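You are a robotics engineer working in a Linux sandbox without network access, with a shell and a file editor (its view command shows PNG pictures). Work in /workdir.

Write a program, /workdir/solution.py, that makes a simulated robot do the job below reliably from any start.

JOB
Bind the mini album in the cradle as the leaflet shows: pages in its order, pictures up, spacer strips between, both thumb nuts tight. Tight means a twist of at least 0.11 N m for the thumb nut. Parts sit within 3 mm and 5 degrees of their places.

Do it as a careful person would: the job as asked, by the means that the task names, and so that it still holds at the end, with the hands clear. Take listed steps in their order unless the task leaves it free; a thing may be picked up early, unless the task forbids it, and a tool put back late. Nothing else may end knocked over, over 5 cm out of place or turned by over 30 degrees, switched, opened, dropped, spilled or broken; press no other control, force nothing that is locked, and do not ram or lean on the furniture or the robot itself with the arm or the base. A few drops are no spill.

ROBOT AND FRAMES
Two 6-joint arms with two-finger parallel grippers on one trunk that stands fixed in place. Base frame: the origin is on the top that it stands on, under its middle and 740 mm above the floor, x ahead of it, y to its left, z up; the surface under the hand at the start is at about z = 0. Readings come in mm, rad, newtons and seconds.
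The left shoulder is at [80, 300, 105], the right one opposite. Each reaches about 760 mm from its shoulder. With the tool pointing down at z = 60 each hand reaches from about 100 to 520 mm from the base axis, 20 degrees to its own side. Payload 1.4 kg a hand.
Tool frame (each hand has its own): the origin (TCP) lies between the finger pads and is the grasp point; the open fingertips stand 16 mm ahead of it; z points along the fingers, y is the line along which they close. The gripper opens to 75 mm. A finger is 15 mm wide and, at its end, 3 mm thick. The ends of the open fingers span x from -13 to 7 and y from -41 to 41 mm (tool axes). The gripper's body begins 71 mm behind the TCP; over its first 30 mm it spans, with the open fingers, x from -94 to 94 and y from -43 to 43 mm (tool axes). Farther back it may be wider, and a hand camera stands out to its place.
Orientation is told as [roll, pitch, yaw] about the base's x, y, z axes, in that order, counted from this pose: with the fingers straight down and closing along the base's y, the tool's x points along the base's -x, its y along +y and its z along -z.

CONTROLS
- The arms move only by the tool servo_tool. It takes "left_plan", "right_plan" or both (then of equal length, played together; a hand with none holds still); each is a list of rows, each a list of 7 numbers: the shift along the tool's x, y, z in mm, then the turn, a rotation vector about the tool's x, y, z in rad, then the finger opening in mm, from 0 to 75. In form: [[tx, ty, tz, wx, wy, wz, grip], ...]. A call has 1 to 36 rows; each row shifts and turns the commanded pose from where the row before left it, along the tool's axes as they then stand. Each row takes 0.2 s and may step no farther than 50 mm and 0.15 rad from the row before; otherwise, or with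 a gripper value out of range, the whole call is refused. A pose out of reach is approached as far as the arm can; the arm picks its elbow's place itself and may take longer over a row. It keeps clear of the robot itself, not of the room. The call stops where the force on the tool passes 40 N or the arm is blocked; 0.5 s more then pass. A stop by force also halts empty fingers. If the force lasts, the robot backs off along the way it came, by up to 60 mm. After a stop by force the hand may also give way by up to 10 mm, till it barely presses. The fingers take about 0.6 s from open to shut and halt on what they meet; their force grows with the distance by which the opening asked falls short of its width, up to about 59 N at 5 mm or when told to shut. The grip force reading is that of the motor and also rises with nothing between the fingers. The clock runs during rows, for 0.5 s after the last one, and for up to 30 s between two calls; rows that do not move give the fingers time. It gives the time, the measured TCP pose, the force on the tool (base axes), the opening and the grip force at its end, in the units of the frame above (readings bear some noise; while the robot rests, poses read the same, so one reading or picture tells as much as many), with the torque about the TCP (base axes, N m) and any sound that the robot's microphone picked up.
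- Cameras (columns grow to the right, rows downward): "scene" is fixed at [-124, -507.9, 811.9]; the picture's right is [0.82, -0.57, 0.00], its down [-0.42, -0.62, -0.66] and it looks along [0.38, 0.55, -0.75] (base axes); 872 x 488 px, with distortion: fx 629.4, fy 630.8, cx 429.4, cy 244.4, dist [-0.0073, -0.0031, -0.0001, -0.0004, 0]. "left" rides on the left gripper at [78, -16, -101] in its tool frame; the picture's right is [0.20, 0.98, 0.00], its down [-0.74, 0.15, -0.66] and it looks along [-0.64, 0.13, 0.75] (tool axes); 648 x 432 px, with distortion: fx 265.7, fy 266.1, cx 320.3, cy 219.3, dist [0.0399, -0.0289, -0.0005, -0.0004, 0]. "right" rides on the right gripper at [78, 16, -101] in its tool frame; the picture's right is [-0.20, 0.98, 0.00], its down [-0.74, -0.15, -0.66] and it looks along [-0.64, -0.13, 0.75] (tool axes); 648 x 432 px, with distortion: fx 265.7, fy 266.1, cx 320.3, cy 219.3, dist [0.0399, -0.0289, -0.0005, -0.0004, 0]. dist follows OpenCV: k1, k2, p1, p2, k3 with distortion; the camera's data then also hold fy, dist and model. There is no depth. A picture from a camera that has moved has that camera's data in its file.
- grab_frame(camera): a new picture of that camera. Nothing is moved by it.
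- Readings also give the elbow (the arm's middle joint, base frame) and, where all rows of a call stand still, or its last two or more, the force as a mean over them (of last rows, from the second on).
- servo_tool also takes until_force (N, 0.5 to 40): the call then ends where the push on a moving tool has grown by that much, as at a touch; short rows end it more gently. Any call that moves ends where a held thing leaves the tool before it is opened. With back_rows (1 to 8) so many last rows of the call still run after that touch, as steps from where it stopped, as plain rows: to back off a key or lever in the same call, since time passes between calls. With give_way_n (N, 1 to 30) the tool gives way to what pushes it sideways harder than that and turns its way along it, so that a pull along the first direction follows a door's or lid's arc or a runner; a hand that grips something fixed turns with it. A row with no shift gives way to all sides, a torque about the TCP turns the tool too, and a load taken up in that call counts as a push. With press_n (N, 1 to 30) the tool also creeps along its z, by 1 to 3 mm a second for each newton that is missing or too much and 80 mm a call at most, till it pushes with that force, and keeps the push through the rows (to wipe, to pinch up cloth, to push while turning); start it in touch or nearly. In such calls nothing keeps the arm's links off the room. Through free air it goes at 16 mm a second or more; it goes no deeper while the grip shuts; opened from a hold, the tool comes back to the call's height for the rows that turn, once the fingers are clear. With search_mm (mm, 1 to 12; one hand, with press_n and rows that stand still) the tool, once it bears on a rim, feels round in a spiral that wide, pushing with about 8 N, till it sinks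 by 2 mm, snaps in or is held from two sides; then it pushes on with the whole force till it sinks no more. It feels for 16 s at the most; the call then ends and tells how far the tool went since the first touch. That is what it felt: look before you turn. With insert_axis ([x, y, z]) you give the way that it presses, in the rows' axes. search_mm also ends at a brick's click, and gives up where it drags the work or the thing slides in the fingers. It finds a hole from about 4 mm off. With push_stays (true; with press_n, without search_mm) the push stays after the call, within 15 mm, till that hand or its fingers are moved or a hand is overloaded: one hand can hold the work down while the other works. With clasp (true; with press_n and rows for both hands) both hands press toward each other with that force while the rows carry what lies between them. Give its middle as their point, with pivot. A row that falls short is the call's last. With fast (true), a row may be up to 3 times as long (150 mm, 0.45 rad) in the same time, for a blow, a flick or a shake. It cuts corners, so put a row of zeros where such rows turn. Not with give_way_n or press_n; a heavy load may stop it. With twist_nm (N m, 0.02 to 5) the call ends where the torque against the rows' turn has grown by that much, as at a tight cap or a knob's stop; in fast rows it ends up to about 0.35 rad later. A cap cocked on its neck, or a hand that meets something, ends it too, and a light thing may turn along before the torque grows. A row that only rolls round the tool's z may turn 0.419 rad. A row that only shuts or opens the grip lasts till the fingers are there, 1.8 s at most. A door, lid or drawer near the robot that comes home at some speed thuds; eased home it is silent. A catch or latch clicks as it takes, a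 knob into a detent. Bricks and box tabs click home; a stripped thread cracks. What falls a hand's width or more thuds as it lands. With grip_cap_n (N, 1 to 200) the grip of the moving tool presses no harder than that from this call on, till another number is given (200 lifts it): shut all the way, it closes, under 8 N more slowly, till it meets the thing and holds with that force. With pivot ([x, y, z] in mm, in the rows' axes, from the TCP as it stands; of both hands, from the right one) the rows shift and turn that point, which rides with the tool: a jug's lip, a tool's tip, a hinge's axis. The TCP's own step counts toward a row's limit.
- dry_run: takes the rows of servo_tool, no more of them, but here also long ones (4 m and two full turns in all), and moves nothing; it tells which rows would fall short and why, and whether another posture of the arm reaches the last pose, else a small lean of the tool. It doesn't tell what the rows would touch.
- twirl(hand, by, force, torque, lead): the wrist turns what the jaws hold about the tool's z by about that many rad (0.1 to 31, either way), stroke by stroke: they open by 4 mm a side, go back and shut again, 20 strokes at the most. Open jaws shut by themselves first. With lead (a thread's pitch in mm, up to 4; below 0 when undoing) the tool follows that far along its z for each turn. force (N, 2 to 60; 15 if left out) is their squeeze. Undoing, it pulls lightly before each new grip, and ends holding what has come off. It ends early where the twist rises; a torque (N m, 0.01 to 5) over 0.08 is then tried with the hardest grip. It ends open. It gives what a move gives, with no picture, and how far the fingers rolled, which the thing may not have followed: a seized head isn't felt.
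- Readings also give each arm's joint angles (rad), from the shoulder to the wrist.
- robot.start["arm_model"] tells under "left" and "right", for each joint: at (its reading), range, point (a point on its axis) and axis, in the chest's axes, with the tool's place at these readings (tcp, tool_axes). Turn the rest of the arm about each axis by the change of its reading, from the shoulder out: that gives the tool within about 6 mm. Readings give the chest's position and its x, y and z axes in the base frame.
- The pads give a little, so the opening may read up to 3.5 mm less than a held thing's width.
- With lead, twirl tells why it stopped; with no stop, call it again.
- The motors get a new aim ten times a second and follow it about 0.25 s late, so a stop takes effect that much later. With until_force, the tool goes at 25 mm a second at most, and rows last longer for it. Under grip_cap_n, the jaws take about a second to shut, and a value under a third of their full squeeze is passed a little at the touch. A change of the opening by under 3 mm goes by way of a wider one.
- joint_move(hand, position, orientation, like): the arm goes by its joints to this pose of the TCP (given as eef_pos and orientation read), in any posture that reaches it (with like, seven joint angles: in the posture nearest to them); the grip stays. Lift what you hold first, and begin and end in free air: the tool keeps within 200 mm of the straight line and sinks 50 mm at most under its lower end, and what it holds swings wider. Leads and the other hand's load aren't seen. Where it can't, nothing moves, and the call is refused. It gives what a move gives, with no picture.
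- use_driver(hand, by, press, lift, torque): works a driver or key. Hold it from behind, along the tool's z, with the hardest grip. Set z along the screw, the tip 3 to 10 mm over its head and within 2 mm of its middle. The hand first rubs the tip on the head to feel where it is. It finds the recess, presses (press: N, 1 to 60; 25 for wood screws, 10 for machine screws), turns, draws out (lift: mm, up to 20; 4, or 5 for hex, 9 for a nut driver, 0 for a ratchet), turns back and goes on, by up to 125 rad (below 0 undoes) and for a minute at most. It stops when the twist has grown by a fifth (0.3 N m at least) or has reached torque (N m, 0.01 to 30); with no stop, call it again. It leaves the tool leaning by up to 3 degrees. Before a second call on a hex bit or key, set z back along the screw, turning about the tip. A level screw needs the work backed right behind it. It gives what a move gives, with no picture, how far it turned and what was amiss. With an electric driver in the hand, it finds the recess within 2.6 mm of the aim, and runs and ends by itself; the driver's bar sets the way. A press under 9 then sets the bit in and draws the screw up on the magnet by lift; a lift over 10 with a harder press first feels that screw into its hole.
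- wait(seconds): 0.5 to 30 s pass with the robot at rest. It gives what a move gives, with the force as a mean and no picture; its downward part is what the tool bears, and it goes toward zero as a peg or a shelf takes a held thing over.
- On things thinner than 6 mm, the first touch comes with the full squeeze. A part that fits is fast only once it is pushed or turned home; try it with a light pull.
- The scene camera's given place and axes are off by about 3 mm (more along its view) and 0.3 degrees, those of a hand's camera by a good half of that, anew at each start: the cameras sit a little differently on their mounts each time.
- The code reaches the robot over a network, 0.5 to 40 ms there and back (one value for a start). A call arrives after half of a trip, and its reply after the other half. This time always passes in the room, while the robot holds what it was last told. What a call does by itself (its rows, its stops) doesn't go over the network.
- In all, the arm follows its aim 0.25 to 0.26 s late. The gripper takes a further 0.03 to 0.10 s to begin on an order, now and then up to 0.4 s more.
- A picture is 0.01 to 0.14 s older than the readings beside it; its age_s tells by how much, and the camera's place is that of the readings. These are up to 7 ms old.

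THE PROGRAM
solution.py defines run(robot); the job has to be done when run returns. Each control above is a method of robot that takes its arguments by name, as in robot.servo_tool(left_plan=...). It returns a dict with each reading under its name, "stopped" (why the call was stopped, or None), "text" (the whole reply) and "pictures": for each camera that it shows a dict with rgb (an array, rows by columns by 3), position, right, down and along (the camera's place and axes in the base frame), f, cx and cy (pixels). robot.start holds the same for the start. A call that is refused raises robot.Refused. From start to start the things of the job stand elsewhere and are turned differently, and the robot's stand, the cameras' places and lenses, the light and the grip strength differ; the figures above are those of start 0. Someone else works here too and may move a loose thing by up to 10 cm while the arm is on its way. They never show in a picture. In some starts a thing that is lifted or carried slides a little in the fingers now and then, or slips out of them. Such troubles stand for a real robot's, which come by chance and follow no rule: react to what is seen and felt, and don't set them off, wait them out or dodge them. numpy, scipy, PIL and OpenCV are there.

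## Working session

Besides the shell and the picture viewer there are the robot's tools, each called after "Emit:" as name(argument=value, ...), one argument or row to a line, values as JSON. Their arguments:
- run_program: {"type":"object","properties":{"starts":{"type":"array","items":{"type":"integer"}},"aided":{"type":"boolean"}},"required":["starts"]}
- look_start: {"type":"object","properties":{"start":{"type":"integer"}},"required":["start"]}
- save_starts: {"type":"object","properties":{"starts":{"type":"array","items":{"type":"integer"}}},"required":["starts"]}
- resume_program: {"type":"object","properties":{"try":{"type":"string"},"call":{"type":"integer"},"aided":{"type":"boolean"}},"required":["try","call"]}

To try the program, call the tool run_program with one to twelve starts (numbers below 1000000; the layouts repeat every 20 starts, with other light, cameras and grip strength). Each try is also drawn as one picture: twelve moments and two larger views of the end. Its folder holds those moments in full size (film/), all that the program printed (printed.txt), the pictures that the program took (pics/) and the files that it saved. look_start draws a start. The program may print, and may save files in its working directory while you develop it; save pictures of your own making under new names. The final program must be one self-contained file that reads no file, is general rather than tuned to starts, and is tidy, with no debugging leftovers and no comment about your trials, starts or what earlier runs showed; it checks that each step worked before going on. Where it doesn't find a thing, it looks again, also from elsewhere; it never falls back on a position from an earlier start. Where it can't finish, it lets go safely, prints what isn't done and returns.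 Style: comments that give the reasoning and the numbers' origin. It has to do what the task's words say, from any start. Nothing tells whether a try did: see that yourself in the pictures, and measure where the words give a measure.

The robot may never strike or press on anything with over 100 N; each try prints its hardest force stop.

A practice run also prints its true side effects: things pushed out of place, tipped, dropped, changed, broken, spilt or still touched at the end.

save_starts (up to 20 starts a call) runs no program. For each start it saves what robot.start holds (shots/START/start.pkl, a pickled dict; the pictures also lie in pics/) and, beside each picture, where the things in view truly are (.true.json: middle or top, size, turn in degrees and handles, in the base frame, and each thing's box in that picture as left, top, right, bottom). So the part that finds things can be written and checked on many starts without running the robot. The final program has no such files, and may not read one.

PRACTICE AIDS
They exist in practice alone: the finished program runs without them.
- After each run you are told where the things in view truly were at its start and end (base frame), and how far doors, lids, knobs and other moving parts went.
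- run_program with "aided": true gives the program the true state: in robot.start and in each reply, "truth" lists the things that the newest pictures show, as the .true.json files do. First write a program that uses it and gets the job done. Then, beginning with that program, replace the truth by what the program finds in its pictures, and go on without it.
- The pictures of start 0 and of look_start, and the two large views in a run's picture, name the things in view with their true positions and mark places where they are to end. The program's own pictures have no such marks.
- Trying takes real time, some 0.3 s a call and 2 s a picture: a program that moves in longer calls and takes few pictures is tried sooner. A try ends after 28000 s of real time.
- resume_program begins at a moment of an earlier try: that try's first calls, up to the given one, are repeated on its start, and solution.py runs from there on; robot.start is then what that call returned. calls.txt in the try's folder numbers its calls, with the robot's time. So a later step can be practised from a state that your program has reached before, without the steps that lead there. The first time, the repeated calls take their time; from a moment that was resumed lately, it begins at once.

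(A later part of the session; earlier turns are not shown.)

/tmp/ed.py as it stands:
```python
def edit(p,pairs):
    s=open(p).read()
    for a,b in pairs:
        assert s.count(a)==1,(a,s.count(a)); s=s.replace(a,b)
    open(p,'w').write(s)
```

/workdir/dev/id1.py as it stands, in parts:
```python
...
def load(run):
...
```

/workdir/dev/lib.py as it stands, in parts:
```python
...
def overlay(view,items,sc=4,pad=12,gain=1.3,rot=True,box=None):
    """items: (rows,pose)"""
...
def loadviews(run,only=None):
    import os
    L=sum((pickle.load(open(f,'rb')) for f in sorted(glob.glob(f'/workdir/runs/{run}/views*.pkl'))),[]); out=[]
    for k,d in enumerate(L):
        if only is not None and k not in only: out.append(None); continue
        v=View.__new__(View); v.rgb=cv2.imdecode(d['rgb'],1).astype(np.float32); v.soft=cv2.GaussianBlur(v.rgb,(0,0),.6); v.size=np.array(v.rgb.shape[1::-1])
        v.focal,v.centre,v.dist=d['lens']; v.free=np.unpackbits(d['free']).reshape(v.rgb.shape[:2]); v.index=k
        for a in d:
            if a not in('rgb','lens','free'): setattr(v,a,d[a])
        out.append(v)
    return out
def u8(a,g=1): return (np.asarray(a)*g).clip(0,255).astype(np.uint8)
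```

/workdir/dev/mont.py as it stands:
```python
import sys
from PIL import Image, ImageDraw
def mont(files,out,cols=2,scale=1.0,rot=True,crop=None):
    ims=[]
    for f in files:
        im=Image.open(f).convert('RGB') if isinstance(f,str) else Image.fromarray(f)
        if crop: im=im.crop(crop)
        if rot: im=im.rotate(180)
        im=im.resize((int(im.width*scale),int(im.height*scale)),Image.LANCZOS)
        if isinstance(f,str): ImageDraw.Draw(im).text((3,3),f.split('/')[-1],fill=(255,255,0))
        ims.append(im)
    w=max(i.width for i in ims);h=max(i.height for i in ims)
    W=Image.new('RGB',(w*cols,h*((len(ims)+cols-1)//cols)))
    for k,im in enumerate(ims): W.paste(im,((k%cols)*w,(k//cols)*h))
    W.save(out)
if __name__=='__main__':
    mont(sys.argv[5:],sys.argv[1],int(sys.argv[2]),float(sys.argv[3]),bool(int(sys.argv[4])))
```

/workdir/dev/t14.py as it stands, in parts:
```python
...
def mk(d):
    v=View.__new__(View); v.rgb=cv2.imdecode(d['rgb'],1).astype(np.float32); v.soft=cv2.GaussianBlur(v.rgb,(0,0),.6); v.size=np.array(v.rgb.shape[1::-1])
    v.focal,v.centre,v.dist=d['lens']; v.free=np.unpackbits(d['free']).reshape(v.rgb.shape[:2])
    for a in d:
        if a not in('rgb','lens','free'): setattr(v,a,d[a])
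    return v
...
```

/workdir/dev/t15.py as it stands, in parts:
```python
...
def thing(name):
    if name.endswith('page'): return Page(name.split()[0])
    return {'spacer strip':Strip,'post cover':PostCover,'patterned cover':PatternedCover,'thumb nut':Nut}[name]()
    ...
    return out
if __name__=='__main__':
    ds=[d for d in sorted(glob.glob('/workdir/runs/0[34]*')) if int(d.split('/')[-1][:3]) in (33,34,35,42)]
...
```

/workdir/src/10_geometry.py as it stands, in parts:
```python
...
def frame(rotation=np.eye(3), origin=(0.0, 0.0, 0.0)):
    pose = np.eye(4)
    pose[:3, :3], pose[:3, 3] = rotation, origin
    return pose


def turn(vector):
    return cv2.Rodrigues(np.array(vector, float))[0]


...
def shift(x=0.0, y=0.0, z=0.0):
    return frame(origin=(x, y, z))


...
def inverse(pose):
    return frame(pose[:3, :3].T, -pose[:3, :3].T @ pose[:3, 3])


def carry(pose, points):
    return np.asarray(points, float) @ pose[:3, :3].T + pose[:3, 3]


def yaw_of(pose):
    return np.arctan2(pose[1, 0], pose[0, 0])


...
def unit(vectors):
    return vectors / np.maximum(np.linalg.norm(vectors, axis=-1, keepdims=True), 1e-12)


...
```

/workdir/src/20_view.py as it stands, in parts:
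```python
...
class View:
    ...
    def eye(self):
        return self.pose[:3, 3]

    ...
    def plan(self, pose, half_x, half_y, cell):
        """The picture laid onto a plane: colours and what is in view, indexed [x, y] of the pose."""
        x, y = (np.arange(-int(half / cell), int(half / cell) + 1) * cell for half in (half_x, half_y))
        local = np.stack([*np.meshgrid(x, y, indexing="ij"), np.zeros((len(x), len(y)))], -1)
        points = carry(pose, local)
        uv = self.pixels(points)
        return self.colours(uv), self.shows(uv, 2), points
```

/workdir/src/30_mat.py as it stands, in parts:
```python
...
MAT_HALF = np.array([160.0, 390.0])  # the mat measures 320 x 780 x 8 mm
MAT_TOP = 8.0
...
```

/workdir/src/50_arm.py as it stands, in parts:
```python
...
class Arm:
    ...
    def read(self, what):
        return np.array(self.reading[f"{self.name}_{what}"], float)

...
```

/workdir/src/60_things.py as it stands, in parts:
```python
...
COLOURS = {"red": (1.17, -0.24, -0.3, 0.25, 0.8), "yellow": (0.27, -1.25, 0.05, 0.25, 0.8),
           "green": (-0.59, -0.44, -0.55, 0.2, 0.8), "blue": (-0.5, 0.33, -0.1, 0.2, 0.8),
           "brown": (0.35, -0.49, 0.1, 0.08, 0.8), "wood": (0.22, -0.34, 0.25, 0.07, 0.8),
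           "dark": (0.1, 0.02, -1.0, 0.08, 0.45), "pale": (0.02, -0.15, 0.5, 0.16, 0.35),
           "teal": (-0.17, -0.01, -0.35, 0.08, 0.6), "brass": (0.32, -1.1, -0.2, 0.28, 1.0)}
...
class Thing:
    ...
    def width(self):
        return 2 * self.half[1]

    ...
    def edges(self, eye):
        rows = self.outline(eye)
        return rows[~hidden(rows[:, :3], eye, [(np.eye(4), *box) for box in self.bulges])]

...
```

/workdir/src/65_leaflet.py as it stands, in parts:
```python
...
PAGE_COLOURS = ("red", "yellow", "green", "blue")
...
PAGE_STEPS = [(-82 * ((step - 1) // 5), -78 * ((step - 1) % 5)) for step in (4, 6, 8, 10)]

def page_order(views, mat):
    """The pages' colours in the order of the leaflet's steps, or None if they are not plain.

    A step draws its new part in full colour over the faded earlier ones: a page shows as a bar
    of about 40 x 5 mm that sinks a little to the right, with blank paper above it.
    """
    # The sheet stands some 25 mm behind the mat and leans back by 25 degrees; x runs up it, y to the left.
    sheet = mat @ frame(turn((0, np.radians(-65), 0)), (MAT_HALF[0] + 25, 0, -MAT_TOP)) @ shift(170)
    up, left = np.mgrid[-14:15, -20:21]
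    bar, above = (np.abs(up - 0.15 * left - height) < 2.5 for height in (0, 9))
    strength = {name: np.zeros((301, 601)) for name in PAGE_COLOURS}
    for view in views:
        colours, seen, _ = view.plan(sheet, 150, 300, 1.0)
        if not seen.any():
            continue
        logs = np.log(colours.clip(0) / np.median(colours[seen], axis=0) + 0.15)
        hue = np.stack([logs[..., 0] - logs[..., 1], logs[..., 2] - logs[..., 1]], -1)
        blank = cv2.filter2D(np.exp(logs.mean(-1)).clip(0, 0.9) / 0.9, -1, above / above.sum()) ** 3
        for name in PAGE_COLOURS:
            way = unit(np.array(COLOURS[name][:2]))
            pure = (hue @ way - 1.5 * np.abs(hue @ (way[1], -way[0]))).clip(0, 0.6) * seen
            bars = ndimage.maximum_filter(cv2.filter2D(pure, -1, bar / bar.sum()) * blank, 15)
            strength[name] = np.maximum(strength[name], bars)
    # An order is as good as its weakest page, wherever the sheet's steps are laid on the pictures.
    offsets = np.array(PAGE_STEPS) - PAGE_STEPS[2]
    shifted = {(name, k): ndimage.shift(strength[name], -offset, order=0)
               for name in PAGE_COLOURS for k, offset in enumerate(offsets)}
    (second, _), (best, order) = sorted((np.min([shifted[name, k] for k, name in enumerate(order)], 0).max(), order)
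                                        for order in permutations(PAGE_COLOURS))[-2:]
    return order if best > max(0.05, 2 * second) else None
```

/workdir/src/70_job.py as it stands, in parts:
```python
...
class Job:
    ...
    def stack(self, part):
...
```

```bash
cd /workdir; ls runs/047_start60; cat runs/047_start60/printed.txt; tail -20 runs/047_start60/notes.txt; cat > /tmp/a.py <<'E'
exec(open('/workdir/dev/lib.py').read())
V=loadviews('047_start60')
for v in V: print(v.index,v.where,v.sure,v.h,v.eye.round())
L=[v for v in V if 'leaflet' in v.where]
ims=[u8(v.rgb) for v in L]
from PIL import Image
Image.fromarray(np.vstack([np.hstack(ims[:2]+[ims[0]*0]),np.hstack(ims[2:5])])).save('/tmp/o.png')
E
cd dev; python /tmp/a.py
```

```text
calls.txt
film
film.png
notes.txt
pics
printed.txt
solution.py
state_30.pkl
views00.pkl
Stopped: the leaflet cannot be read.
Not done: post cover, patterned cover, red page, yellow page, green page, blue page, spacer strip, spacer strip, spacer strip, spacer strip, spacer strip, thumb nut, thumb nut.
#8 c16 19s search cradle 0.78 0.79 [ 0.05 0.06 -0.2 0.01 -0.24 0. ]
#8 c16 19s search post cover 0.95 0.96 [ 0.15 -0.11 0.43 -0.29 -0.53 0.05]
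#8 c16 19s search patterned cover 0.92 0.92 [-0.04 -0.03 0.17 -0. 0.24 0. ]
#8 c16 19s search red page 0.94 0.94 [-0.02 0.07 0.33 -0.35 -1.06 -0.02]
#8 c16 19s search yellow page 0.96 0.95 [-0.15 0.13 0.69 0.05 -0.99 -0.05]
#8 c16 19s search green page 0.94 0.78 [ 0.42 -0.68 -2.47 -1.55 -5.67 0.76]
#8 c16 19s search blue page 0.98 0.96 [-0.02 0.02 0.2 -0.41 1.53 0.02]
#8 c16 19s search spacer strip 0.90 0.96 [ 0.16 0.05 -0.02 0.31 -5.58 -0.06]
#8 c16 19s search spacer strip 0.94 0.95 [ 0.07 -0.01 0.03 0.33 -1.61 0.21]
#8 c16 19s search spacer strip 0.99 0.99 [ 0.12 -0.03 0.11 0.21 -2.01 0.01]
#8 c16 19s search spacer strip 0.99 1.00 [-0.18 0.04 -0.06 0.31 2.6 -0. ]
#8 c16 19s search spacer strip 0.99 0.99 [-0.17 0.09 -0.21 0.18 1.21 -0.07]
#8 c16 19s search thumb nut 0.92 0.95 [ 0.09 0.05 -0.21 -0. 0. -0. ]
#8 c16 19s search thumb nut 0.94 0.95 [ 0.07 -0.08 -0.25 -0. 0. -0. ]
#8 c16 19s found [('post cover', [226.0, -295.0, 20.0]), ('patterned cover', [336.0, -294.0, 20.0]), ('red page', [336.0, 186.0, 20.0]), ('yellow page', [336.0, 336.0, 20.0]), ('green page', [226.0, 336.0, 20.0]), ('blue page', [226.0, 186.0, 20.0]), ('spacer strip', [291.0, -144.0, 20.0]), ('spacer strip', [345.0, -144.0, 20.0]), ('spacer strip', [237.0, -144.0, 20.0]), ('spacer strip', [183.0, -144.0, 20.0]), ('spacer strip', [399.0, -144.0, 20.0]), ('thumb nut', [361.0, 55.0, 8.0]), ('thumb nut', [352.0, -30.0, 8.0])]
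#13 c30 56s STATE 30 endTraceback (most recent call last):
  File "/tmp/a.py", line 1, in <module>
    exec(open('/workdir/dev/lib.py').read())
    ~~~~^^^^^^^^^^^^^^^^^^^^^^^^^^^^^^^^^^^^
  File "<string>", line 3, in <module>
ModuleNotFoundError: No module named 'mont'
```

View /tmp/o.png

```text
The path /tmp/o.png does not exist. Please provide a valid path.
```

```bash
cd /workdir/dev; PYTHONPATH=/workdir/dev python /tmp/a.py
```

```text
Traceback (most recent call last):
  File "/tmp/a.py", line 1, in <module>
    exec(open('/workdir/dev/lib.py').read())
    ~~~~^^^^^^^^^^^^^^^^^^^^^^^^^^^^^^^^^^^^
  File "<string>", line 2, in <module>
  File "/workdir/src/00_head.py", line 17, in <module>
    import cv2
ModuleNotFoundError: No module named 'cv2'
```

View /tmp/o.png

```text
The path /tmp/o.png does not exist. Please provide a valid path.
```

```bash
echo $PYTHONPATH; cd /workdir/dev; PYTHONPATH=$PYTHONPATH:/workdir/dev python /tmp/a.py
```

```text
0 find_mat<bind True left [324. 288. 216.]
1 find_mat<bind True left [330. 283. 216.]
2 find_mat<bind True right [ 314. -283.  227.]
3 survey<look_round True right [ 277. -384.  233.]
4 survey<look_round True right [ 276. -252.  235.]
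5 survey<look_round True right [ 275. -138.  233.]
6 survey<look_round True left [277. 421. 233.]
7 survey<look_round True left [274. 295. 234.]
8 survey<look_round True left [275. 177. 234.]
9 read_leaflet<bind False left [266. -33. 256.]
10 read_leaflet<bind False left [268. 135. 255.]
11 read_leaflet<bind False left [236.  50. 295.]
12 read_leaflet<bind False left [277. -95. 237.]
13 read_leaflet<bind False left [274. 225. 237.]
```

View /tmp/o.png

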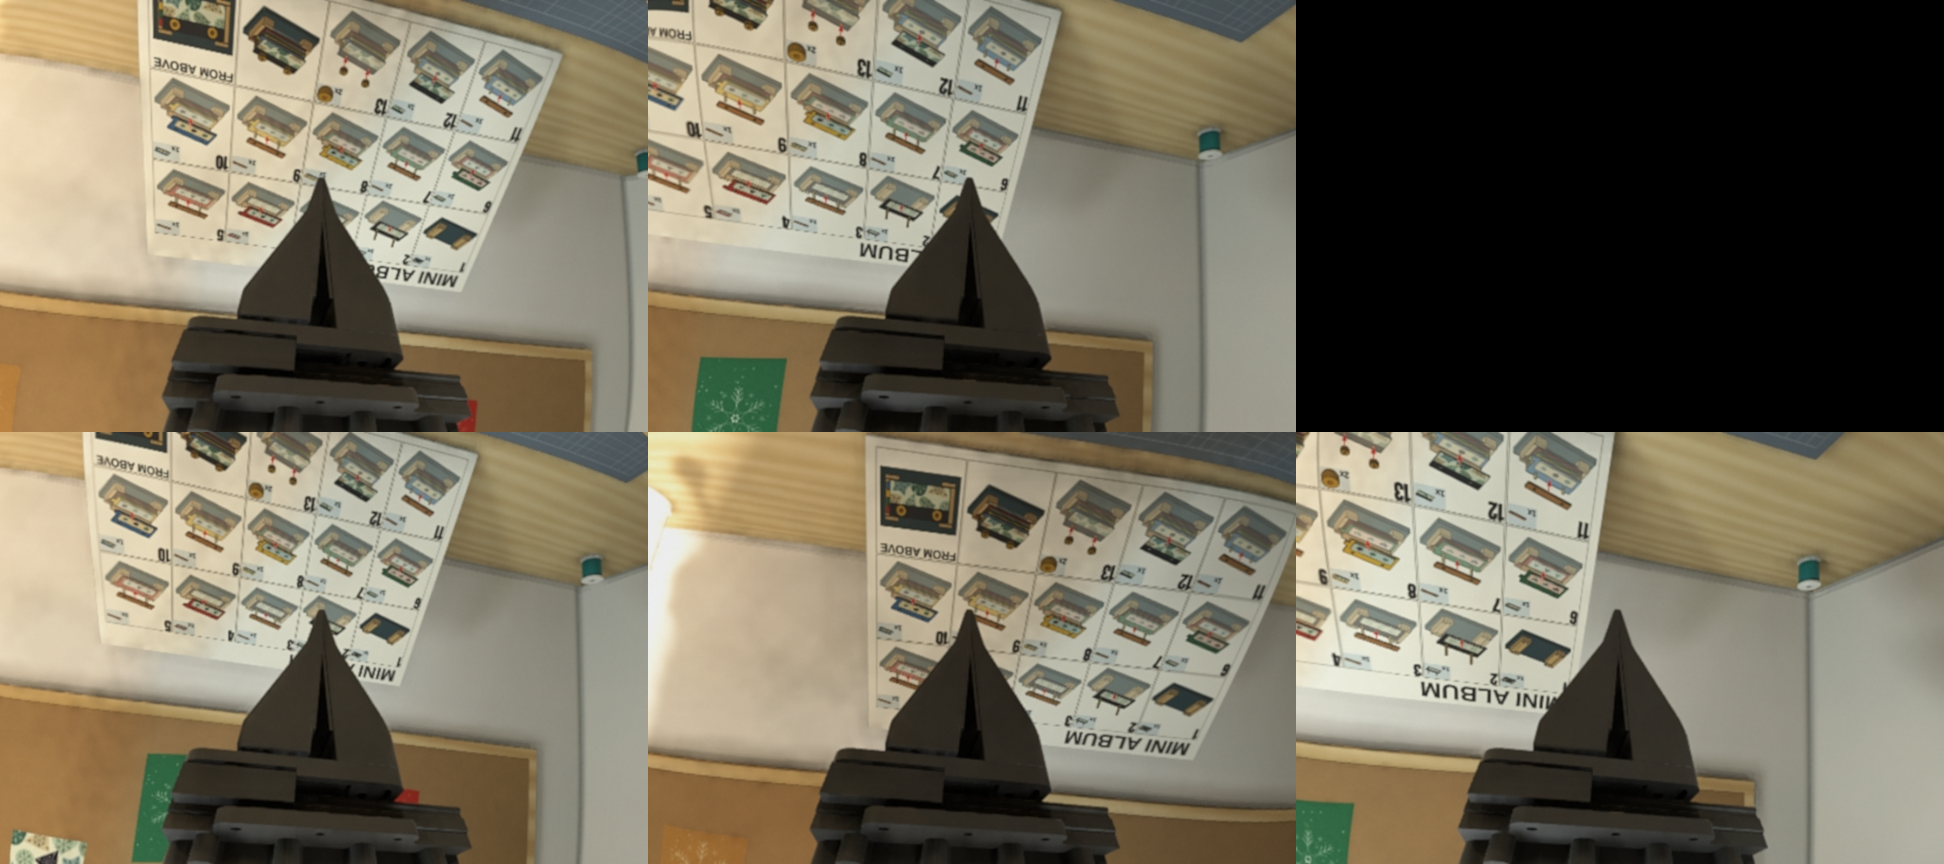

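```bash
cd /workdir/dev; cat > t16.py <<'E'
exec(open('/workdir/dev/lib.py').read())
import re,os
from PIL import Image
def scores(views, mat, fn=None, dbg=None):
    src=open('/workdir/src/65_leaflet.py').read().replace("    return order if best >","    return order,best,second,strength,sheet\n    return order if best >")
    g=dict(globals()); exec(src,g); return g['page_order'](views,mat)
if __name__=='__main__':
    V=loadviews('047_start60'); L=[v for v in V if 'leaflet' in v.where]
    for n in (2,5):
        o,b,s,st,sheet=scores(L[:n],L[0].mat); print(o,b,s)
    rows=[u8(v.plan(sheet,150,300,1.0)[0])[::-1,::-1] for v in L[:4]]
    S=[u8(np.dstack([st[k]]*3)*800)[::-1,::-1] for k in PAGE_COLOURS]
    Image.fromarray(np.hstack([np.vstack(rows),np.vstack(S)])).save('/tmp/o.png')
E
PYTHONPATH=$PYTHONPATH:/workdir/dev python t16.py
```

```text
('red', 'green', 'yellow', 'blue') 0.09792465829577243 0.05532713397458803
('red', 'green', 'yellow', 'blue') 0.09792465829577243 0.07351843500866409
```

View /tmp/o.png

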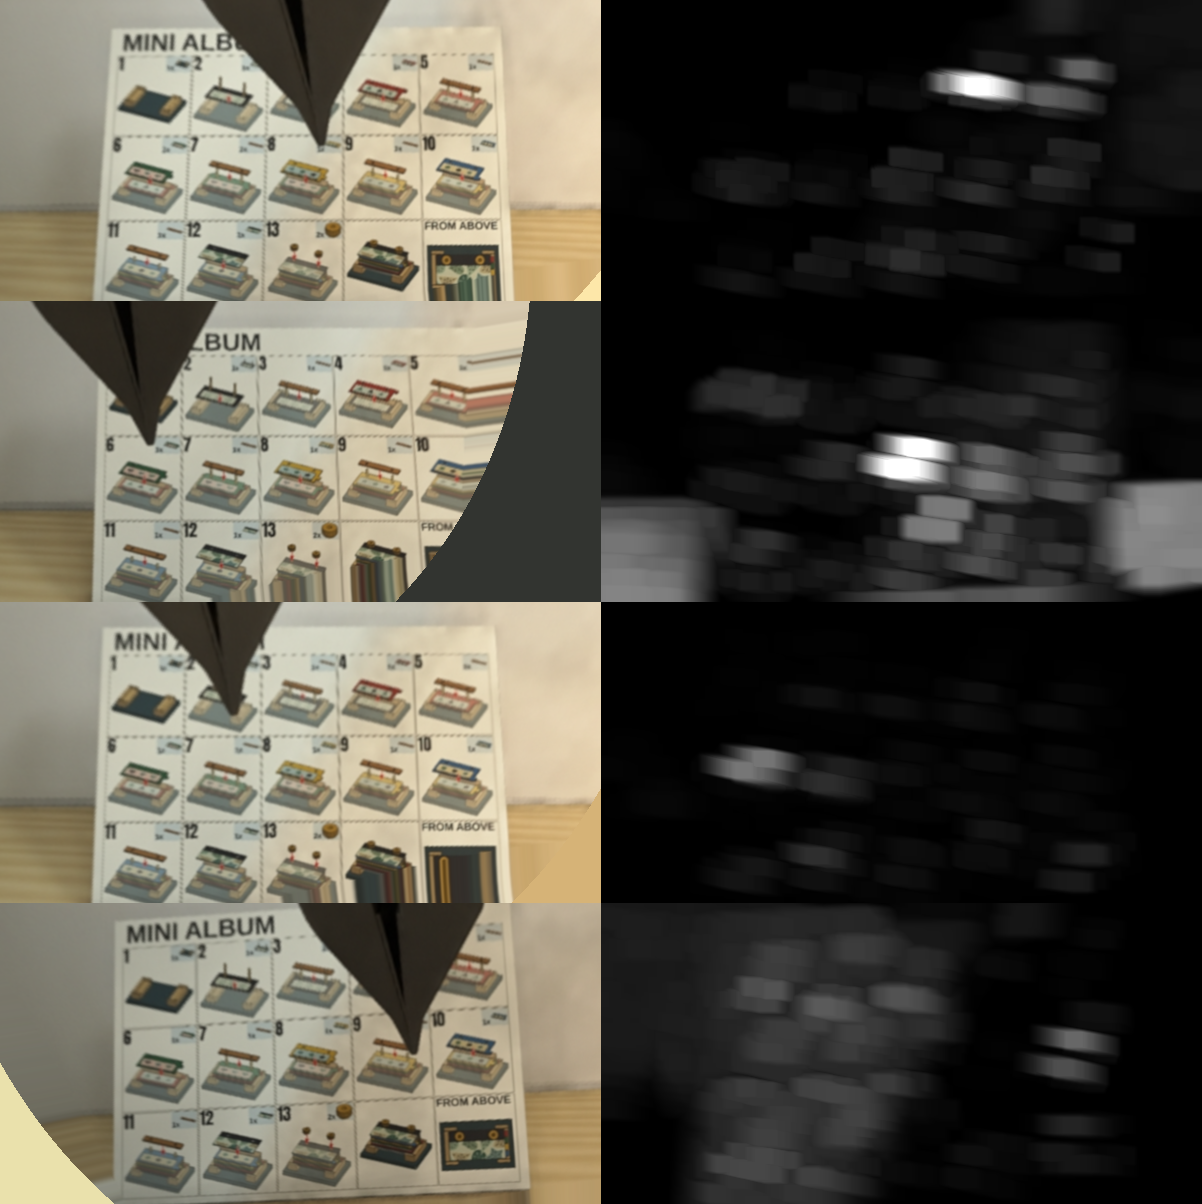

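```bash
cd /workdir/dev; cat > t17.py <<'E'
exec(open('/workdir/dev/lib.py').read())
import os
out={}
for d in sorted(glob.glob('/workdir/runs/*_start*')):
    f=d+'/views00.pkl'
    if not os.path.exists(f): continue
    s=int(d.split('start')[-1])
    try: L=pickle.load(open(f,'rb'))
    except Exception as e: continue
    idx=[k for k,x in enumerate(L) if 'leaflet' in x['where']]
    if len(idx)>=2: out[s]=(os.path.basename(d),idx)
print(len(out))
R={}
for s,(run,idx) in out.items():
    L=pickle.load(open(f'/workdir/runs/{run}/views00.pkl','rb'))
    R[s]=[L[k] for k in idx]
pickle.dump(R,open('/tmp/leaf.pkl','wb'))
E
export PYTHONPATH=$PYTHONPATH:/workdir/dev; time python t17.py; cat t14.py | head -30
```

```text
53
from lib import *
def mk(d):
    v=View.__new__(View); v.rgb=cv2.imdecode(d['rgb'],1).astype(np.float32); v.soft=cv2.GaussianBlur(v.rgb,(0,0),.6); v.size=np.array(v.rgb.shape[1::-1])
    v.focal,v.centre,v.dist=d['lens']; v.free=np.unpackbits(d['free']).reshape(v.rgb.shape[:2])
    for a in d:
        if a not in('rgb','lens','free'): setattr(v,a,d[a])
    return v
if __name__=='__main__':
    L=pickle.load(open('/tmp/nutviews.pkl','rb')); nut=Nut()
    rows=[]
    for d in L:
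        v=mk(d); P=v.tool@v.in_hand
        rs=[fit(nut.edges,[v],raised(P,-s),nut.slip) for s in (0,-3.5,3.5,7,10.5)]
        sl=[P[2,3]-r.pose[2,3] for r in rs]
        t=[x for x in (v.truth or []) if 'nut' in x['name']]
        ts=None
        if t:
            t=min(t,key=lambda x:np.linalg.norm(np.array(x['centre'])-P[:3,3])); ts=P[2,3]-(t['centre'][2]-6)
        rows.append((d['run'],d['index'],d['where'],ts,sl,[r.share for r in rs],[r.count for r in rs]))
    pickle.dump(rows,open('/tmp/nutrows.pkl','wb'))
real	0m4.593s
user	0m1.631s
sys	0m2.059s
```

```bash
cd /workdir/dev; export PYTHONPATH=$PYTHONPATH:/workdir/dev; cat > t18.py <<'E'
from t14 import *
from t16 import scores
R=pickle.load(open('/tmp/leaf.pkl','rb'))
rows=[]
for s,ds in sorted(R.items()):
    L=[mk(d) for d in ds[:2]]
    o,b,sec,_,_=scores(L,L[0].mat); rows.append((b/sec,b,s,''.join(c[0] for c in o)))
rows.sort()
print([(s,o,round(float(b),2),round(float(r),1)) for r,b,s,o in rows[:14]], np.median([r[0] for r in rows]), set(r[3] for r in rows), min(r[1] for r in rows))
E
python t18.py
cd ..; python - <<'E'
exec(open('/tmp/ed.py').read())
edit('src/65_leaflet.py',[("""        if not seen.any():
            continue
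        logs = np.log(colours.clip(0) / np.median(colours[seen], axis=0) + 0.15)
""","""        # The light's tint changes across the sheet, so white is the brightest paper within a step's width.
        colours = cv2.GaussianBlur(colours.clip(0) * seen[..., None], (0, 0), 0.5)
        white = cv2.dilate(cv2.blur(colours, (5, 5)), np.ones((61, 61), np.uint8))
        logs = np.log(colours / (0.9 * cv2.blur(white, (31, 31)) + 1) + 0.15)
""")])
E
cd dev; python t18.py
```

```text
[(60, 'rgyb', 0.1, 1.8), (23, 'rgyb', 0.1, 2.1), (42, 'rgyb', 0.13, 2.1), (49, 'rgyb', 0.11, 2.2), (55, 'rgyb', 0.1, 2.2), (79, 'rgyb', 0.1, 2.3), (35, 'rgyb', 0.08, 2.6), (25, 'rgyb', 0.1, 2.8), (47, 'rgyb', 0.12, 2.9), (17, 'rgyb', 0.11, 2.9), (46, 'rgyb', 0.14, 2.9), (10, 'rgyb', 0.12, 2.9), (73, 'rgyb', 0.12, 3.0), (16, 'rgyb', 0.12, 3.1)] 3.671918448434506 {'rgyb'} 0.08151711021118568
[(58, 'rgyb', 0.04, 1.0), (45, 'rgyb', 0.05, 1.4), (57, 'rgyb', 0.04, 1.9), (23, 'rgyb', 0.07, 2.0), (76, 'rgyb', 0.05, 2.0), (49, 'rgyb', 0.08, 2.0), (43, 'rgyb', 0.08, 2.3), (60, 'rgyb', 0.09, 2.5), (17, 'rgyb', 0.1, 2.5), (16, 'rgyb', 0.11, 2.6), (20, 'rgyb', 0.09, 2.6), (72, 'rgyb', 0.09, 2.6), (32, 'rgyb', 0.08, 2.7), (79, 'rgyb', 0.08, 2.9)] 3.311081630507806 {'rgyb'} 0.04115728553815851
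```

```bash
cd /workdir/dev; export PYTHONPATH=$PYTHONPATH:/workdir/dev; cat > t19.py <<'E'
from t14 import *
from t16 import scores
from PIL import Image
R=pickle.load(open('/tmp/leaf.pkl','rb'))
cols=[]
for s in map(int,sys.argv[1:]):
    L=[mk(d) for d in R[s][:2]]
    o,b,sec,st,sheet=scores(L,L[0].mat); print(s,o,b,sec)
    rows=[u8(v.plan(sheet,150,300,1.0)[0])[::-1,::-1] for v in L[:2]]
    S=[u8(np.dstack([st[k]]*3)*1000)[::-1,::-1] for k in PAGE_COLOURS]
    cols.append(np.vstack(rows+S))
Image.fromarray(np.hstack(cols)).resize((int(len(cols)*601*.75),int(6*301*.75))).save('/tmp/o.png')
E
python t19.py 58 45 23
```

```text
58 ('red', 'green', 'yellow', 'blue') 0.04201904642245555 0.04004042647523209
45 ('red', 'green', 'yellow', 'blue') 0.04885123080652568 0.03584478977391322
23 ('red', 'green', 'yellow', 'blue') 0.06793910362988184 0.034829413421380725
```

View /tmp/o.png

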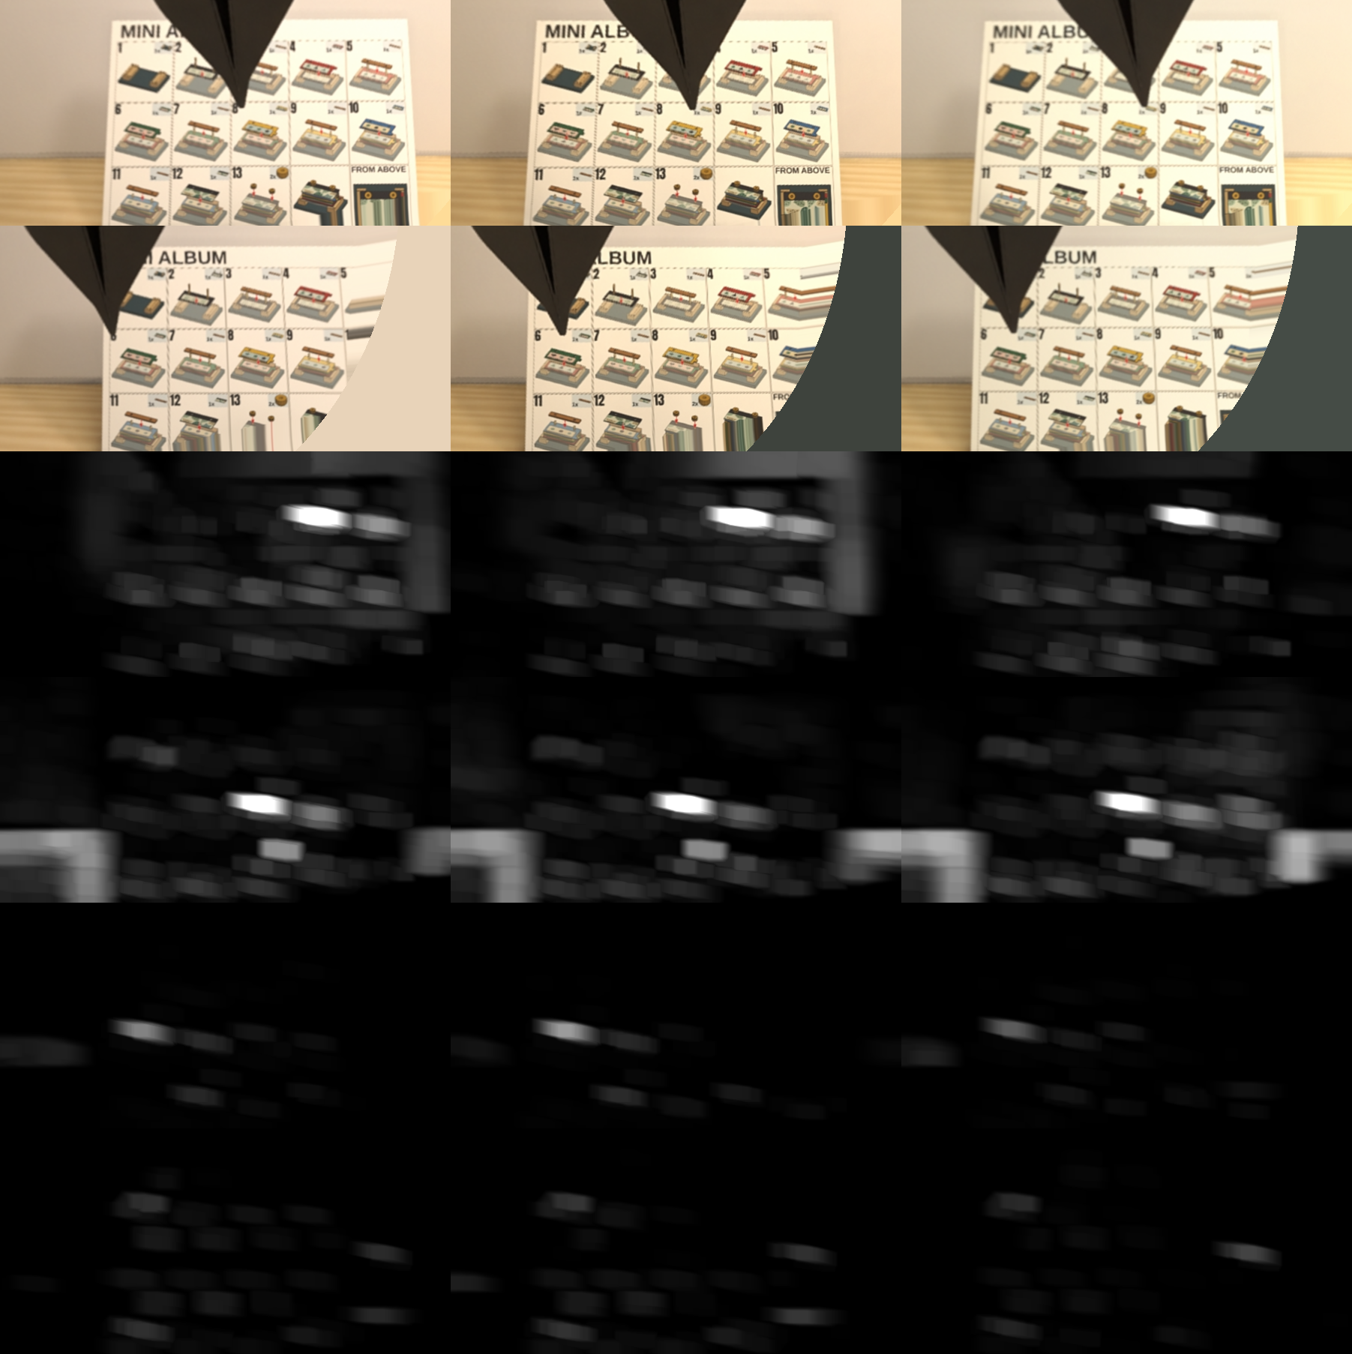

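```bash
cd /workdir/dev; export PYTHONPATH=$PYTHONPATH:/workdir/dev; cat > t20.py <<'E'
from t14 import *
R=pickle.load(open('/tmp/leaf.pkl','rb'))
def order(views, mat, mode, floor):
    sheet = mat @ frame(turn((0, np.radians(-65), 0)), (MAT_HALF[0] + 25, 0, -MAT_TOP)) @ shift(170)
    up, left = np.mgrid[-14:15, -20:21]
    bar, above = (np.abs(up - 0.15 * left - height) < 2.5 for height in (0, 9))
    strength = {name: np.zeros((301, 601)) for name in PAGE_COLOURS}
    for view in views:
        colours, seen, _ = view.plan(sheet, 150, 300, 1.0)
        colours=colours.clip(0)
        if mode=='global': white=np.median(colours[seen], axis=0)
        elif mode=='mean':
            w=cv2.GaussianBlur(np.float32(seen),(0,0),30)[...,None]+1e-3
            white=cv2.GaussianBlur(colours*seen[...,None],(0,0),30)/w+1
        elif mode=='median':
            c=np.where(seen[...,None],colours,np.median(colours[seen], axis=0))
            white=cv2.medianBlur(u8(c),91).astype(float)+1
        logs = np.log(colours / white + 0.15)
        hue = np.stack([logs[..., 0] - logs[..., 1], logs[..., 2] - logs[..., 1]], -1)
        blank = cv2.filter2D(np.exp(logs.mean(-1)).clip(0, 0.9) / 0.9, -1, above / above.sum()) ** 3
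        for name in PAGE_COLOURS:
            way = unit(np.array(COLOURS[name][:2]))
            pure = (hue @ way - 1.5 * np.abs(hue @ (way[1], -way[0]))).clip(0, 0.6) * seen
            bars = ndimage.maximum_filter(cv2.filter2D(pure, -1, bar / bar.sum()) * blank, 15)
            strength[name] = np.maximum(strength[name], bars)
    offsets = np.array(PAGE_STEPS) - PAGE_STEPS[2]
    shifted = {(name, k): ndimage.shift(strength[name], -offset, order=0)
               for name in PAGE_COLOURS for k, offset in enumerate(offsets)}
    (second, o2), (best, o) = sorted((np.prod([shifted[name, k]+floor for k, name in enumerate(o)], 0).max()**.25, o)
                                        for o in permutations(PAGE_COLOURS))[-2:]
    return o,best,second,o2
for mode in ('global','mean','median'):
  for n in (2,5):
    rows=[]
    for s,ds in sorted(R.items()):
        if n==5 and len(ds)<5: continue
        L=[mk(d) for d in ds[:n]]
        o,b,sec,o2=order(L,L[0].mat,mode,0.01); rows.append((b/sec,b,s,''.join(c[0] for c in o),''.join(c[0] for c in o2)))
    rows.sort()
    print(mode,n,[(s,o2,round(float(b),2),round(float(r),1)) for r,b,s,o,o2 in rows[:7]], np.median([r[0] for r in rows]), set(r[3] for r in rows), min(r[1] for r in rows))
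E
python t20.py
```

```text
global 2 [(60, 'rgby', 0.21, 1.7), (23, 'rgby', 0.19, 1.7), (58, 'bgyr', 0.22, 1.8), (49, 'rgby', 0.19, 1.8), (55, 'rgby', 0.19, 1.8), (42, 'rgby', 0.26, 1.8), (79, 'rbyg', 0.19, 1.9)] 2.3285986337851527 {'rgyb'} 0.16452770402195413
global 5 [(60, 'rgby', 0.22, 1.5)] 1.533284416615393 {'rgyb'} 0.2166876326049534
mean 2 [(23, 'rgby', 0.18, 1.7), (49, 'rgby', 0.19, 1.9), (58, 'rgby', 0.2, 1.9), (57, 'rgby', 0.23, 2.1), (55, 'rgby', 0.2, 2.1), (35, 'rgby', 0.17, 2.1), (60, 'rgby', 0.21, 2.1)] 2.412604128419229 {'rgyb'} 0.16754315475409837
mean 5 [(60, 'rgby', 0.21, 1.9)] 1.8945499310001044 {'rgyb'} 0.21088952720690618
median 2 [(23, 'rgby', 0.18, 1.6), (49, 'rgby', 0.19, 1.6), (55, 'rgby', 0.19, 1.7), (57, 'rgby', 0.23, 1.8), (58, 'rgby', 0.21, 1.9), (60, 'rgby', 0.21, 1.9), (43, 'rgby', 0.19, 1.9)] 2.419279139034675 {'rgyb'} 0.16548247212254177
median 5 [(60, 'rgby', 0.22, 1.8)] 1.7845887304007697 {'rgyb'} 0.21761707673849703
```

```bash
cd /workdir; export PYTHONPATH=$PYTHONPATH:/workdir/dev; python - <<'E'
exec(open('/tmp/ed.py').read())
edit('src/65_leaflet.py',[("""        # The light's tint changes across the sheet, so white is the brightest paper within a step's width.
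        colours = cv2.GaussianBlur(colours.clip(0) * seen[..., None], (0, 0), 0.5)
        white = cv2.dilate(cv2.blur(colours, (5, 5)), np.ones((61, 61), np.uint8))
        logs = np.log(colours / (0.9 * cv2.blur(white, (31, 31)) + 1) + 0.15)
""","""        # The light's tint changes across the sheet, so colours count against the mean of about one step.
        colours = colours.clip(0) * seen[..., None]
        total, weight = (cv2.GaussianBlur(np.float32(layer), (0, 0), 30) for layer in (colours, seen))
        logs = np.log(colours / (total / (weight[..., None] + 1e-3) + 1) + 0.15)
"""),
("""    # An order is as good as its weakest page, wherever the sheet's steps are laid on the pictures.
""","""    # An order's score is the geometric mean of its four bars, wherever the sheet's steps are laid on the pictures.
    # The right one scores about 0.2, twice as much as one with two pages swapped.
"""),
("""    shifted = {(name, k): ndimage.shift(strength[name], -offset, order=0)
               for name in PAGE_COLOURS for k, offset in enumerate(offsets)}
    (second, _), (best, order) = sorted((np.min([shifted[name, k] for k, name in enumerate(order)], 0).max(), order)
                                        for order in permutations(PAGE_COLOURS))[-2:]
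    return order if best > max(0.05, 2 * second) else None""",
"""    shifted = {(name, k): (ndimage.shift(strength[name], -offset, order=0) + 0.01) ** 0.25
               for name in PAGE_COLOURS for k, offset in enumerate(offsets)}
    (second, _), (best, order) = sorted((np.prod([shifted[name, k] for k, name in enumerate(order)], 0).max(), order)
                                        for order in permutations(PAGE_COLOURS))[-2:]
    return order if best > max(0.1, 1.25 * second) else None""")])
E
cd dev; python t18.py; cat t15.py; grep -n "held\|guide\|PLAN\|TROUBLE\|album" ../runs/047_start79/notes.txt | sed -n '/^[0-9]*:#12[5-9]/,$p' | cut -c1-170 | head -70
```

```text
[(23, 'rgyb', 0.18, 1.7), (49, 'rgyb', 0.19, 1.9), (58, 'rgyb', 0.2, 1.9), (57, 'rgyb', 0.23, 2.1), (35, 'rgyb', 0.17, 2.1), (60, 'rgyb', 0.21, 2.1), (72, 'rgyb', 0.2, 2.2), (16, 'rgyb', 0.23, 2.2), (73, 'rgyb', 0.18, 2.2), (55, 'rgyb', 0.2, 2.2), (43, 'rgyb', 0.19, 2.2), (76, 'rgyb', 0.24, 2.2), (11, 'rgyb', 0.19, 2.2), (79, 'rgyb', 0.18, 2.2)] 2.4126041284192286 {'rgyb'} 0.16754315475409834
from t14 import *
import re
from multiprocessing import Pool
def thing(name):
    if name.endswith('page'): return Page(name.split()[0])
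    return {'spacer strip':Strip,'post cover':PostCover,'patterned cover':PatternedCover,'thumb nut':Nut}[name]()
def do(d):
    run=d.split('/')[-1]; out=[]
    want=[];prev=1
    for l in open(d+'/notes.txt'):
        if ' shut ' in l: prev=1
        m=re.match(r'#(\d+) \S+ \S+ held (.*?) (True|False) (\S+) (\d+)',l)
        if m:
            if float(m[4])<prev-0.04 and (prev<1 or float(m[4])<.75): want.append((int(m[1]),float(m[4]),prev))
            prev=float(m[4])
    L=sum((pickle.load(open(f,'rb')) for f in sorted(glob.glob(d+'/views*.pkl'))),[])
    for k,sh,prev in want:
        x=L[k]
        if x.get('load') is None: continue
        v=mk(x); part=thing(x['load']); P=v.tool@v.in_hand
        a=fit_around(part,[v],P,part.slip,enough=prev-.04); b=fit_around(part,[v],raised(P,-7.5),part.slip,enough=prev-.04)
        key=part.name if 'cover' in part.name else part.name.split()[-1]
        t=[x for x in (v.truth or []) if x['name'].endswith(key)]; ts=np.nan
        if t:
            t=min(t,key=lambda x:np.linalg.norm(np.array(x['centre'])-P[:3,3]-(0,0,part.height/2))); ts=P[2,3]-(t['centre'][2]-part.height/2)
        out.append((run,k,part.name,x['where'][9:],prev,a.share,b.share,P[2,3]-a.pose[2,3],P[2,3]-b.pose[2,3],ts))
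    return out
if __name__=='__main__':
    ds=[d for d in sorted(glob.glob('/workdir/runs/0[34]*')) if int(d.split('/')[-1][:3]) in (33,34,35,42)]
    with Pool(2) as p: R=sum(p.map(do,ds,1),[])
    pickle.dump(R,open('/tmp/heldrows.pkl','wb')); print(len(R))
    for r in R:
        if (r[6]>r[5]-0.05 and abs(r[7]-r[8])>2) or abs(r[9])>4 : print(*[('%.2f'%x if isinstance(x,float) else x) for x in r])
252:#125 c290 342s held yellow page True 0.93 189 [-0.01 -0.01 -0.02 -0.01 0.01 0.01] 57.20 [ 2. -1.2 1.6]
253:#125 c290 342s guide 0.91 [47.03 46.82] False
254:#126 c292 344s held yellow page True 0.90 189 [ 0. 0.01 0.02 -0.01 -0.02 -0.01] 57.20 [-0.1 -1.1 1.6]
255:#126 c292 344s guide 0.54 [47.34 47.15] False
256:#127 c294 345s held yellow page True 0.89 189 [-0.01 -0.01 0.01 0.05 -0.04 0.02] 57.20 [-0.7 0. 2.3]
257:#127 c294 345s guide 0.47 [39.57 39.44] False
258:#128 c296 346s held yellow page True 0.87 189 [ 0.03 -0.01 -0.01 0.16 0.08 0.02] 57.20 [ 0.4 -2.4 1.7]
259:#128 c296 346s guide 0.14 [30.18 29.9 ] False
263:#129 c302 354s PLAN spacer strip right 0.01 [-1. 0. 0.]
270:#133 c311 364s held spacer strip True 0.99 72 [ 1.02 0.12 -0.65 -0.13 0.44 0.81] 19.20 [-1.6 -1.2 -2.9]
271:#134 c313 369s held spacer strip True 0.95 73 [-0.08 0.19 -0.16 -0.57 0.12 -0.1 ] 19.20 [0.3 0.3 2.9]
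272:#134 c313 369s album True 0.92 154 0.58 76 [-0.1 1.22 -0. 0. 0. -0.06] [-0.03 -0.47]
273:#135 c315 371s held spacer strip True 0.92 72 [-0.18 -0.08 0.42 -0. -0.06 0.03] 19.20 [0.7 1.1 1.3]
274:#135 c315 371s guide 1.13 [52.93 52.82] False
275:#136 c317 373s held spacer strip True 0.90 73 [-0.29 -0.04 0.31 -0.03 -0.23 -0.15] 19.20 [1.4 2.6 3. ]
276:#136 c317 373s guide 0.94 [47.22 47.33] False
277:#137 c319 374s held spacer strip True 0.90 73 [-0.18 -0.06 0.34 0.06 -0.15 -0.01] 19.20 [0.6 1.7 2.2]
278:#137 c319 374s guide 0.96 [46.09 46.38] False
279:#138 c321 376s held spacer strip True 0.89 73 [-0.06 -0.02 0.03 0.16 0.01 -0.02] 19.20 [1.6 1.7 1.1]
280:#138 c321 376s guide 0.75 [45.62 45.86] False
281:#139 c323 377s held spacer strip True 0.90 73 [ 0.27 0.07 -0.4 0.2 0.31 0.07] 19.20 [4.8 8.3 1.2]
282:#139 c323 377s guide 1.14 [45.6 45.48] False
283:#140 c325 379s held spacer strip True 0.90 73 [-0.03 -0.02 0.08 0.04 -0.16 -0.06] 19.20 [1.2 3.4 1.4]
284:#140 c325 379s guide 0.62 [46.72 47. ] False
285:#141 c327 380s held spacer strip True 0.85 73 [ 0.01 -0.02 -0.26 -0.07 -0.03 0.04] 19.20 [3.5 4.1 1.3]
286:#141 c327 380s guide 0.62 [39.19 39.52] False
287:#142 c329 382s held spacer strip True 0.75 73 [ 1.85 0.81 -3.31 0.83 2.17 0.48] 19.20 [-0.2 -0.6 2. ]
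288:#142 c329 382s guide 2.50 [36.96 34.49] False
289:#143 c331 386s held spacer strip True 0.74 74 [ 4.61 0.67 -3.26 0.53 -0.37 0.24] 19.20 [2.3 4.7 1.6]
290:#143 c331 386s guide 5.42 [50.26 49.67] False
291:#144 c333 388s held spacer strip True 0.69 74 [-1.01 -0.17 1.44 -0.08 -0.84 -0.21] 19.20 [1. 5.3 1.4]
292:#144 c333 388s guide 4.24 [44.82 44.61] False
293:#145 c335 390s held spacer strip True 0.73 74 [ 0.88 0.03 -1.37 -0. 0.94 0.02] 19.20 [-3.1 1.2 2.1]
294:#145 c335 390s guide 3.38 [50.85 48.86] False
295:#146 c337 392s held spacer strip True 0.74 74 [-0.7 0.03 1.12 0.07 -0.75 -0.05] 19.20 [0.5 4.4 2.4]
296:#146 c337 392s guide 3.79 [46.48 45.64] False
297:#147 c339 394s held spacer strip True 0.72 72 [-4.53 -0.26 1.62 -0.29 2.01 0.21] 19.20 [-0.1 6.8 2. ]
298:#147 c339 394s guide 0.82 [45.86 42.3 ] False
299:#148 c341 396s held spacer strip True 0.73 73 [ 1.22 0.01 -0.11 0.17 0.19 0.14] 19.20 [0.7 4.9 2.4]
300:#148 c341 396s guide 0.60 [46.54 45.94] False
301:#149 c343 397s held spacer strip True 0.71 75 [ 2.97 0.29 -2. 0.14 -1.06 -0.34] 19.20 [2. 6. 2.2]
302:#149 c343 397s guide 4.29 [39.61 40.47] False
303:#150 c345 400s held spacer strip True 0.76 72 [-0.65 -0.15 0.43 -0.28 0.1 0.07] 19.20 [-1. 3.8 2.2]
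304:#150 c345 400s guide 0.94 [46.77 46.84] False
305:#151 c347 401s held spacer strip True 0.80 69 [-0.59 -0.21 -3.29 -0.23 3.6 0.47] 19.20 [0.6 6.2 1.5]
306:#151 c347 401s guide 3.02 [45.05 39.99] False
307:#152 c349 404s held spacer strip True 0.74 73 [ 3.26 0.44 1.66 0.19 -4.48 -0.33] 19.20 [1.4 8.3 3. ]
308:#152 c349 404s guide 6.09 [41.72 46.12] False
309:#152 c349 404s TROUBLE the spacer strip caught on its way down
317:#159 c366 441s held spacer strip True 0.96 73 [-5.84 -1.02 4.84 -1.49 0.07 -0.79] 19.20 [-0.4 -1.6 1.5]
318:#159 c366 441s album True 0.93 151 0.63 76 [-0.51 -0.3 -0. -0. -0. 0.22] [-0.19 -0.23]
319:#160 c368 443s held spacer strip True 0.96 73 [-0.71 -0.28 1.48 -0.21 -1.07 -0.12] 19.20 [ 0.4 -0.6 3. ]
320:#160 c368 443s guide 1.26 [51.65 52.64] False
321:#161 c370 444s held spacer strip True 0.93 73 [-0.47 -0.1 0.43 -0.02 -0.05 -0.01] 19.20 [-2.8 -4.2 -0.6]
322:#161 c370 444s guide 0.87 [45.31 45.64] False
323:#162 c372 446s held spacer strip True 0.90 73 [-0.15 -0.02 0.21 0.03 -0.13 -0.04] 19.20 [0. 1.1 2. ]
324:#162 c372 446s guide 1.08 [46.01 46.52] False
325:#163 c374 448s held spacer strip True 0.88 73 [-0.01 -0.02 0.05 0.1 -0.1 -0.03] 19.20 [3.4 4.1 1.5]
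326:#163 c374 448s guide 0.98 [45.03 45.56] False
327:#164 c376 449s held spacer strip True 0.92 73 [-0.16 -0.07 0.27 0.02 -0.05 0.01] 19.20 [1.1 2.9 1.9]
328:#164 c376 449s guide 1.07 [45.67 46.28] False
329:#165 c378 451s held spacer strip True 0.93 73 [-0.1 -0.01 0.07 0.03 -0.17 -0.03] 19.20 [2.5 3.8 1.5]
330:#165 c378 451s guide 1.14 [45.74 46.57] False
331:#166 c380 452s held spacer strip True 0.92 73 [ 0.14 0. -0.11 0.16 0.21 -0.02] 19.20 [2.5 5.2 1.2]
332:#166 c380 452s guide 1.02 [45.42 45.41] False
333:#167 c382 454s held spacer strip True 0.92 73 [ 0.04 0.02 -0.1 0.14 -0.01 0. ] 19.20 [1.9 3.9 0.8]
334:#167 c382 454s guide 0.79 [46.75 46.83] False
335:#168 c384 455s held spacer strip True 0.90 73 [-0.34 -0.09 0.53 0.07 -0.33 -0.04] 19.20 [-0.9 -1.9 1.5]
336:#168 c384 455s guide 1.17 [48.66 49.14] False
337:#169 c386 457s held spacer strip True 0.89 73 [ 0.29 0.06 -0.39 0.2 0.27 -0. ] 19.20 [-0.6 0. 0.6]
```

```bash
cd /workdir/dev; export PYTHONPATH=$PYTHONPATH:/workdir/dev; cat > t21.py <<'E'
from t14 import *
from t15 import thing
from PIL import Image
run=sys.argv[1]; idx=list(map(int,sys.argv[2:]))
L=sum((pickle.load(open(f,'rb')) for f in sorted(glob.glob(f'/workdir/runs/{run}/views*.pkl'))),[])
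ims=[]
first=L[idx[0]]['in_hand']
for k in idx:
    v=mk(L[k]); part=thing(v.load)
    A=v.tool@first; B=v.tool@L[k+1]['in_hand']
    print(k,v.where,[ (t['name'],t['centre'],t['yaw'],t['tilt']) for t in (v.truth or []) if np.linalg.norm(np.array(t['centre'])-A[:3,3])<12],A[:3,3],np.degrees(yaw_of(A)))
    ims.append(np.hstack([overlay(v,[(part.edges(carry(inverse(A),v.eye))[:1],A)],sc=3,box=(180,20,460,330),gain=1.5),overlay(v,[(part.edges(carry(inverse(A),v.eye)),A),(part.edges(carry(inverse(B),v.eye)),B)],sc=3,box=(180,20,460,330),gain=1.5)]))
Image.fromarray(np.vstack(ims)).save('/tmp/o.png')
E
python t21.py 047_start79 135 142
```

```text
135 see_held<guide_down [('spacer strip', [229.0, 56.0, 86.0], -4.0, 1)] [228.48  57.41  85.28] -3.9427039087322964
142 see_held<guide_down [('spacer strip', [229.0, 58.0, 66.0], -4.0, 0)] [228.64  58.82  64.95] -4.4254130713061075
```

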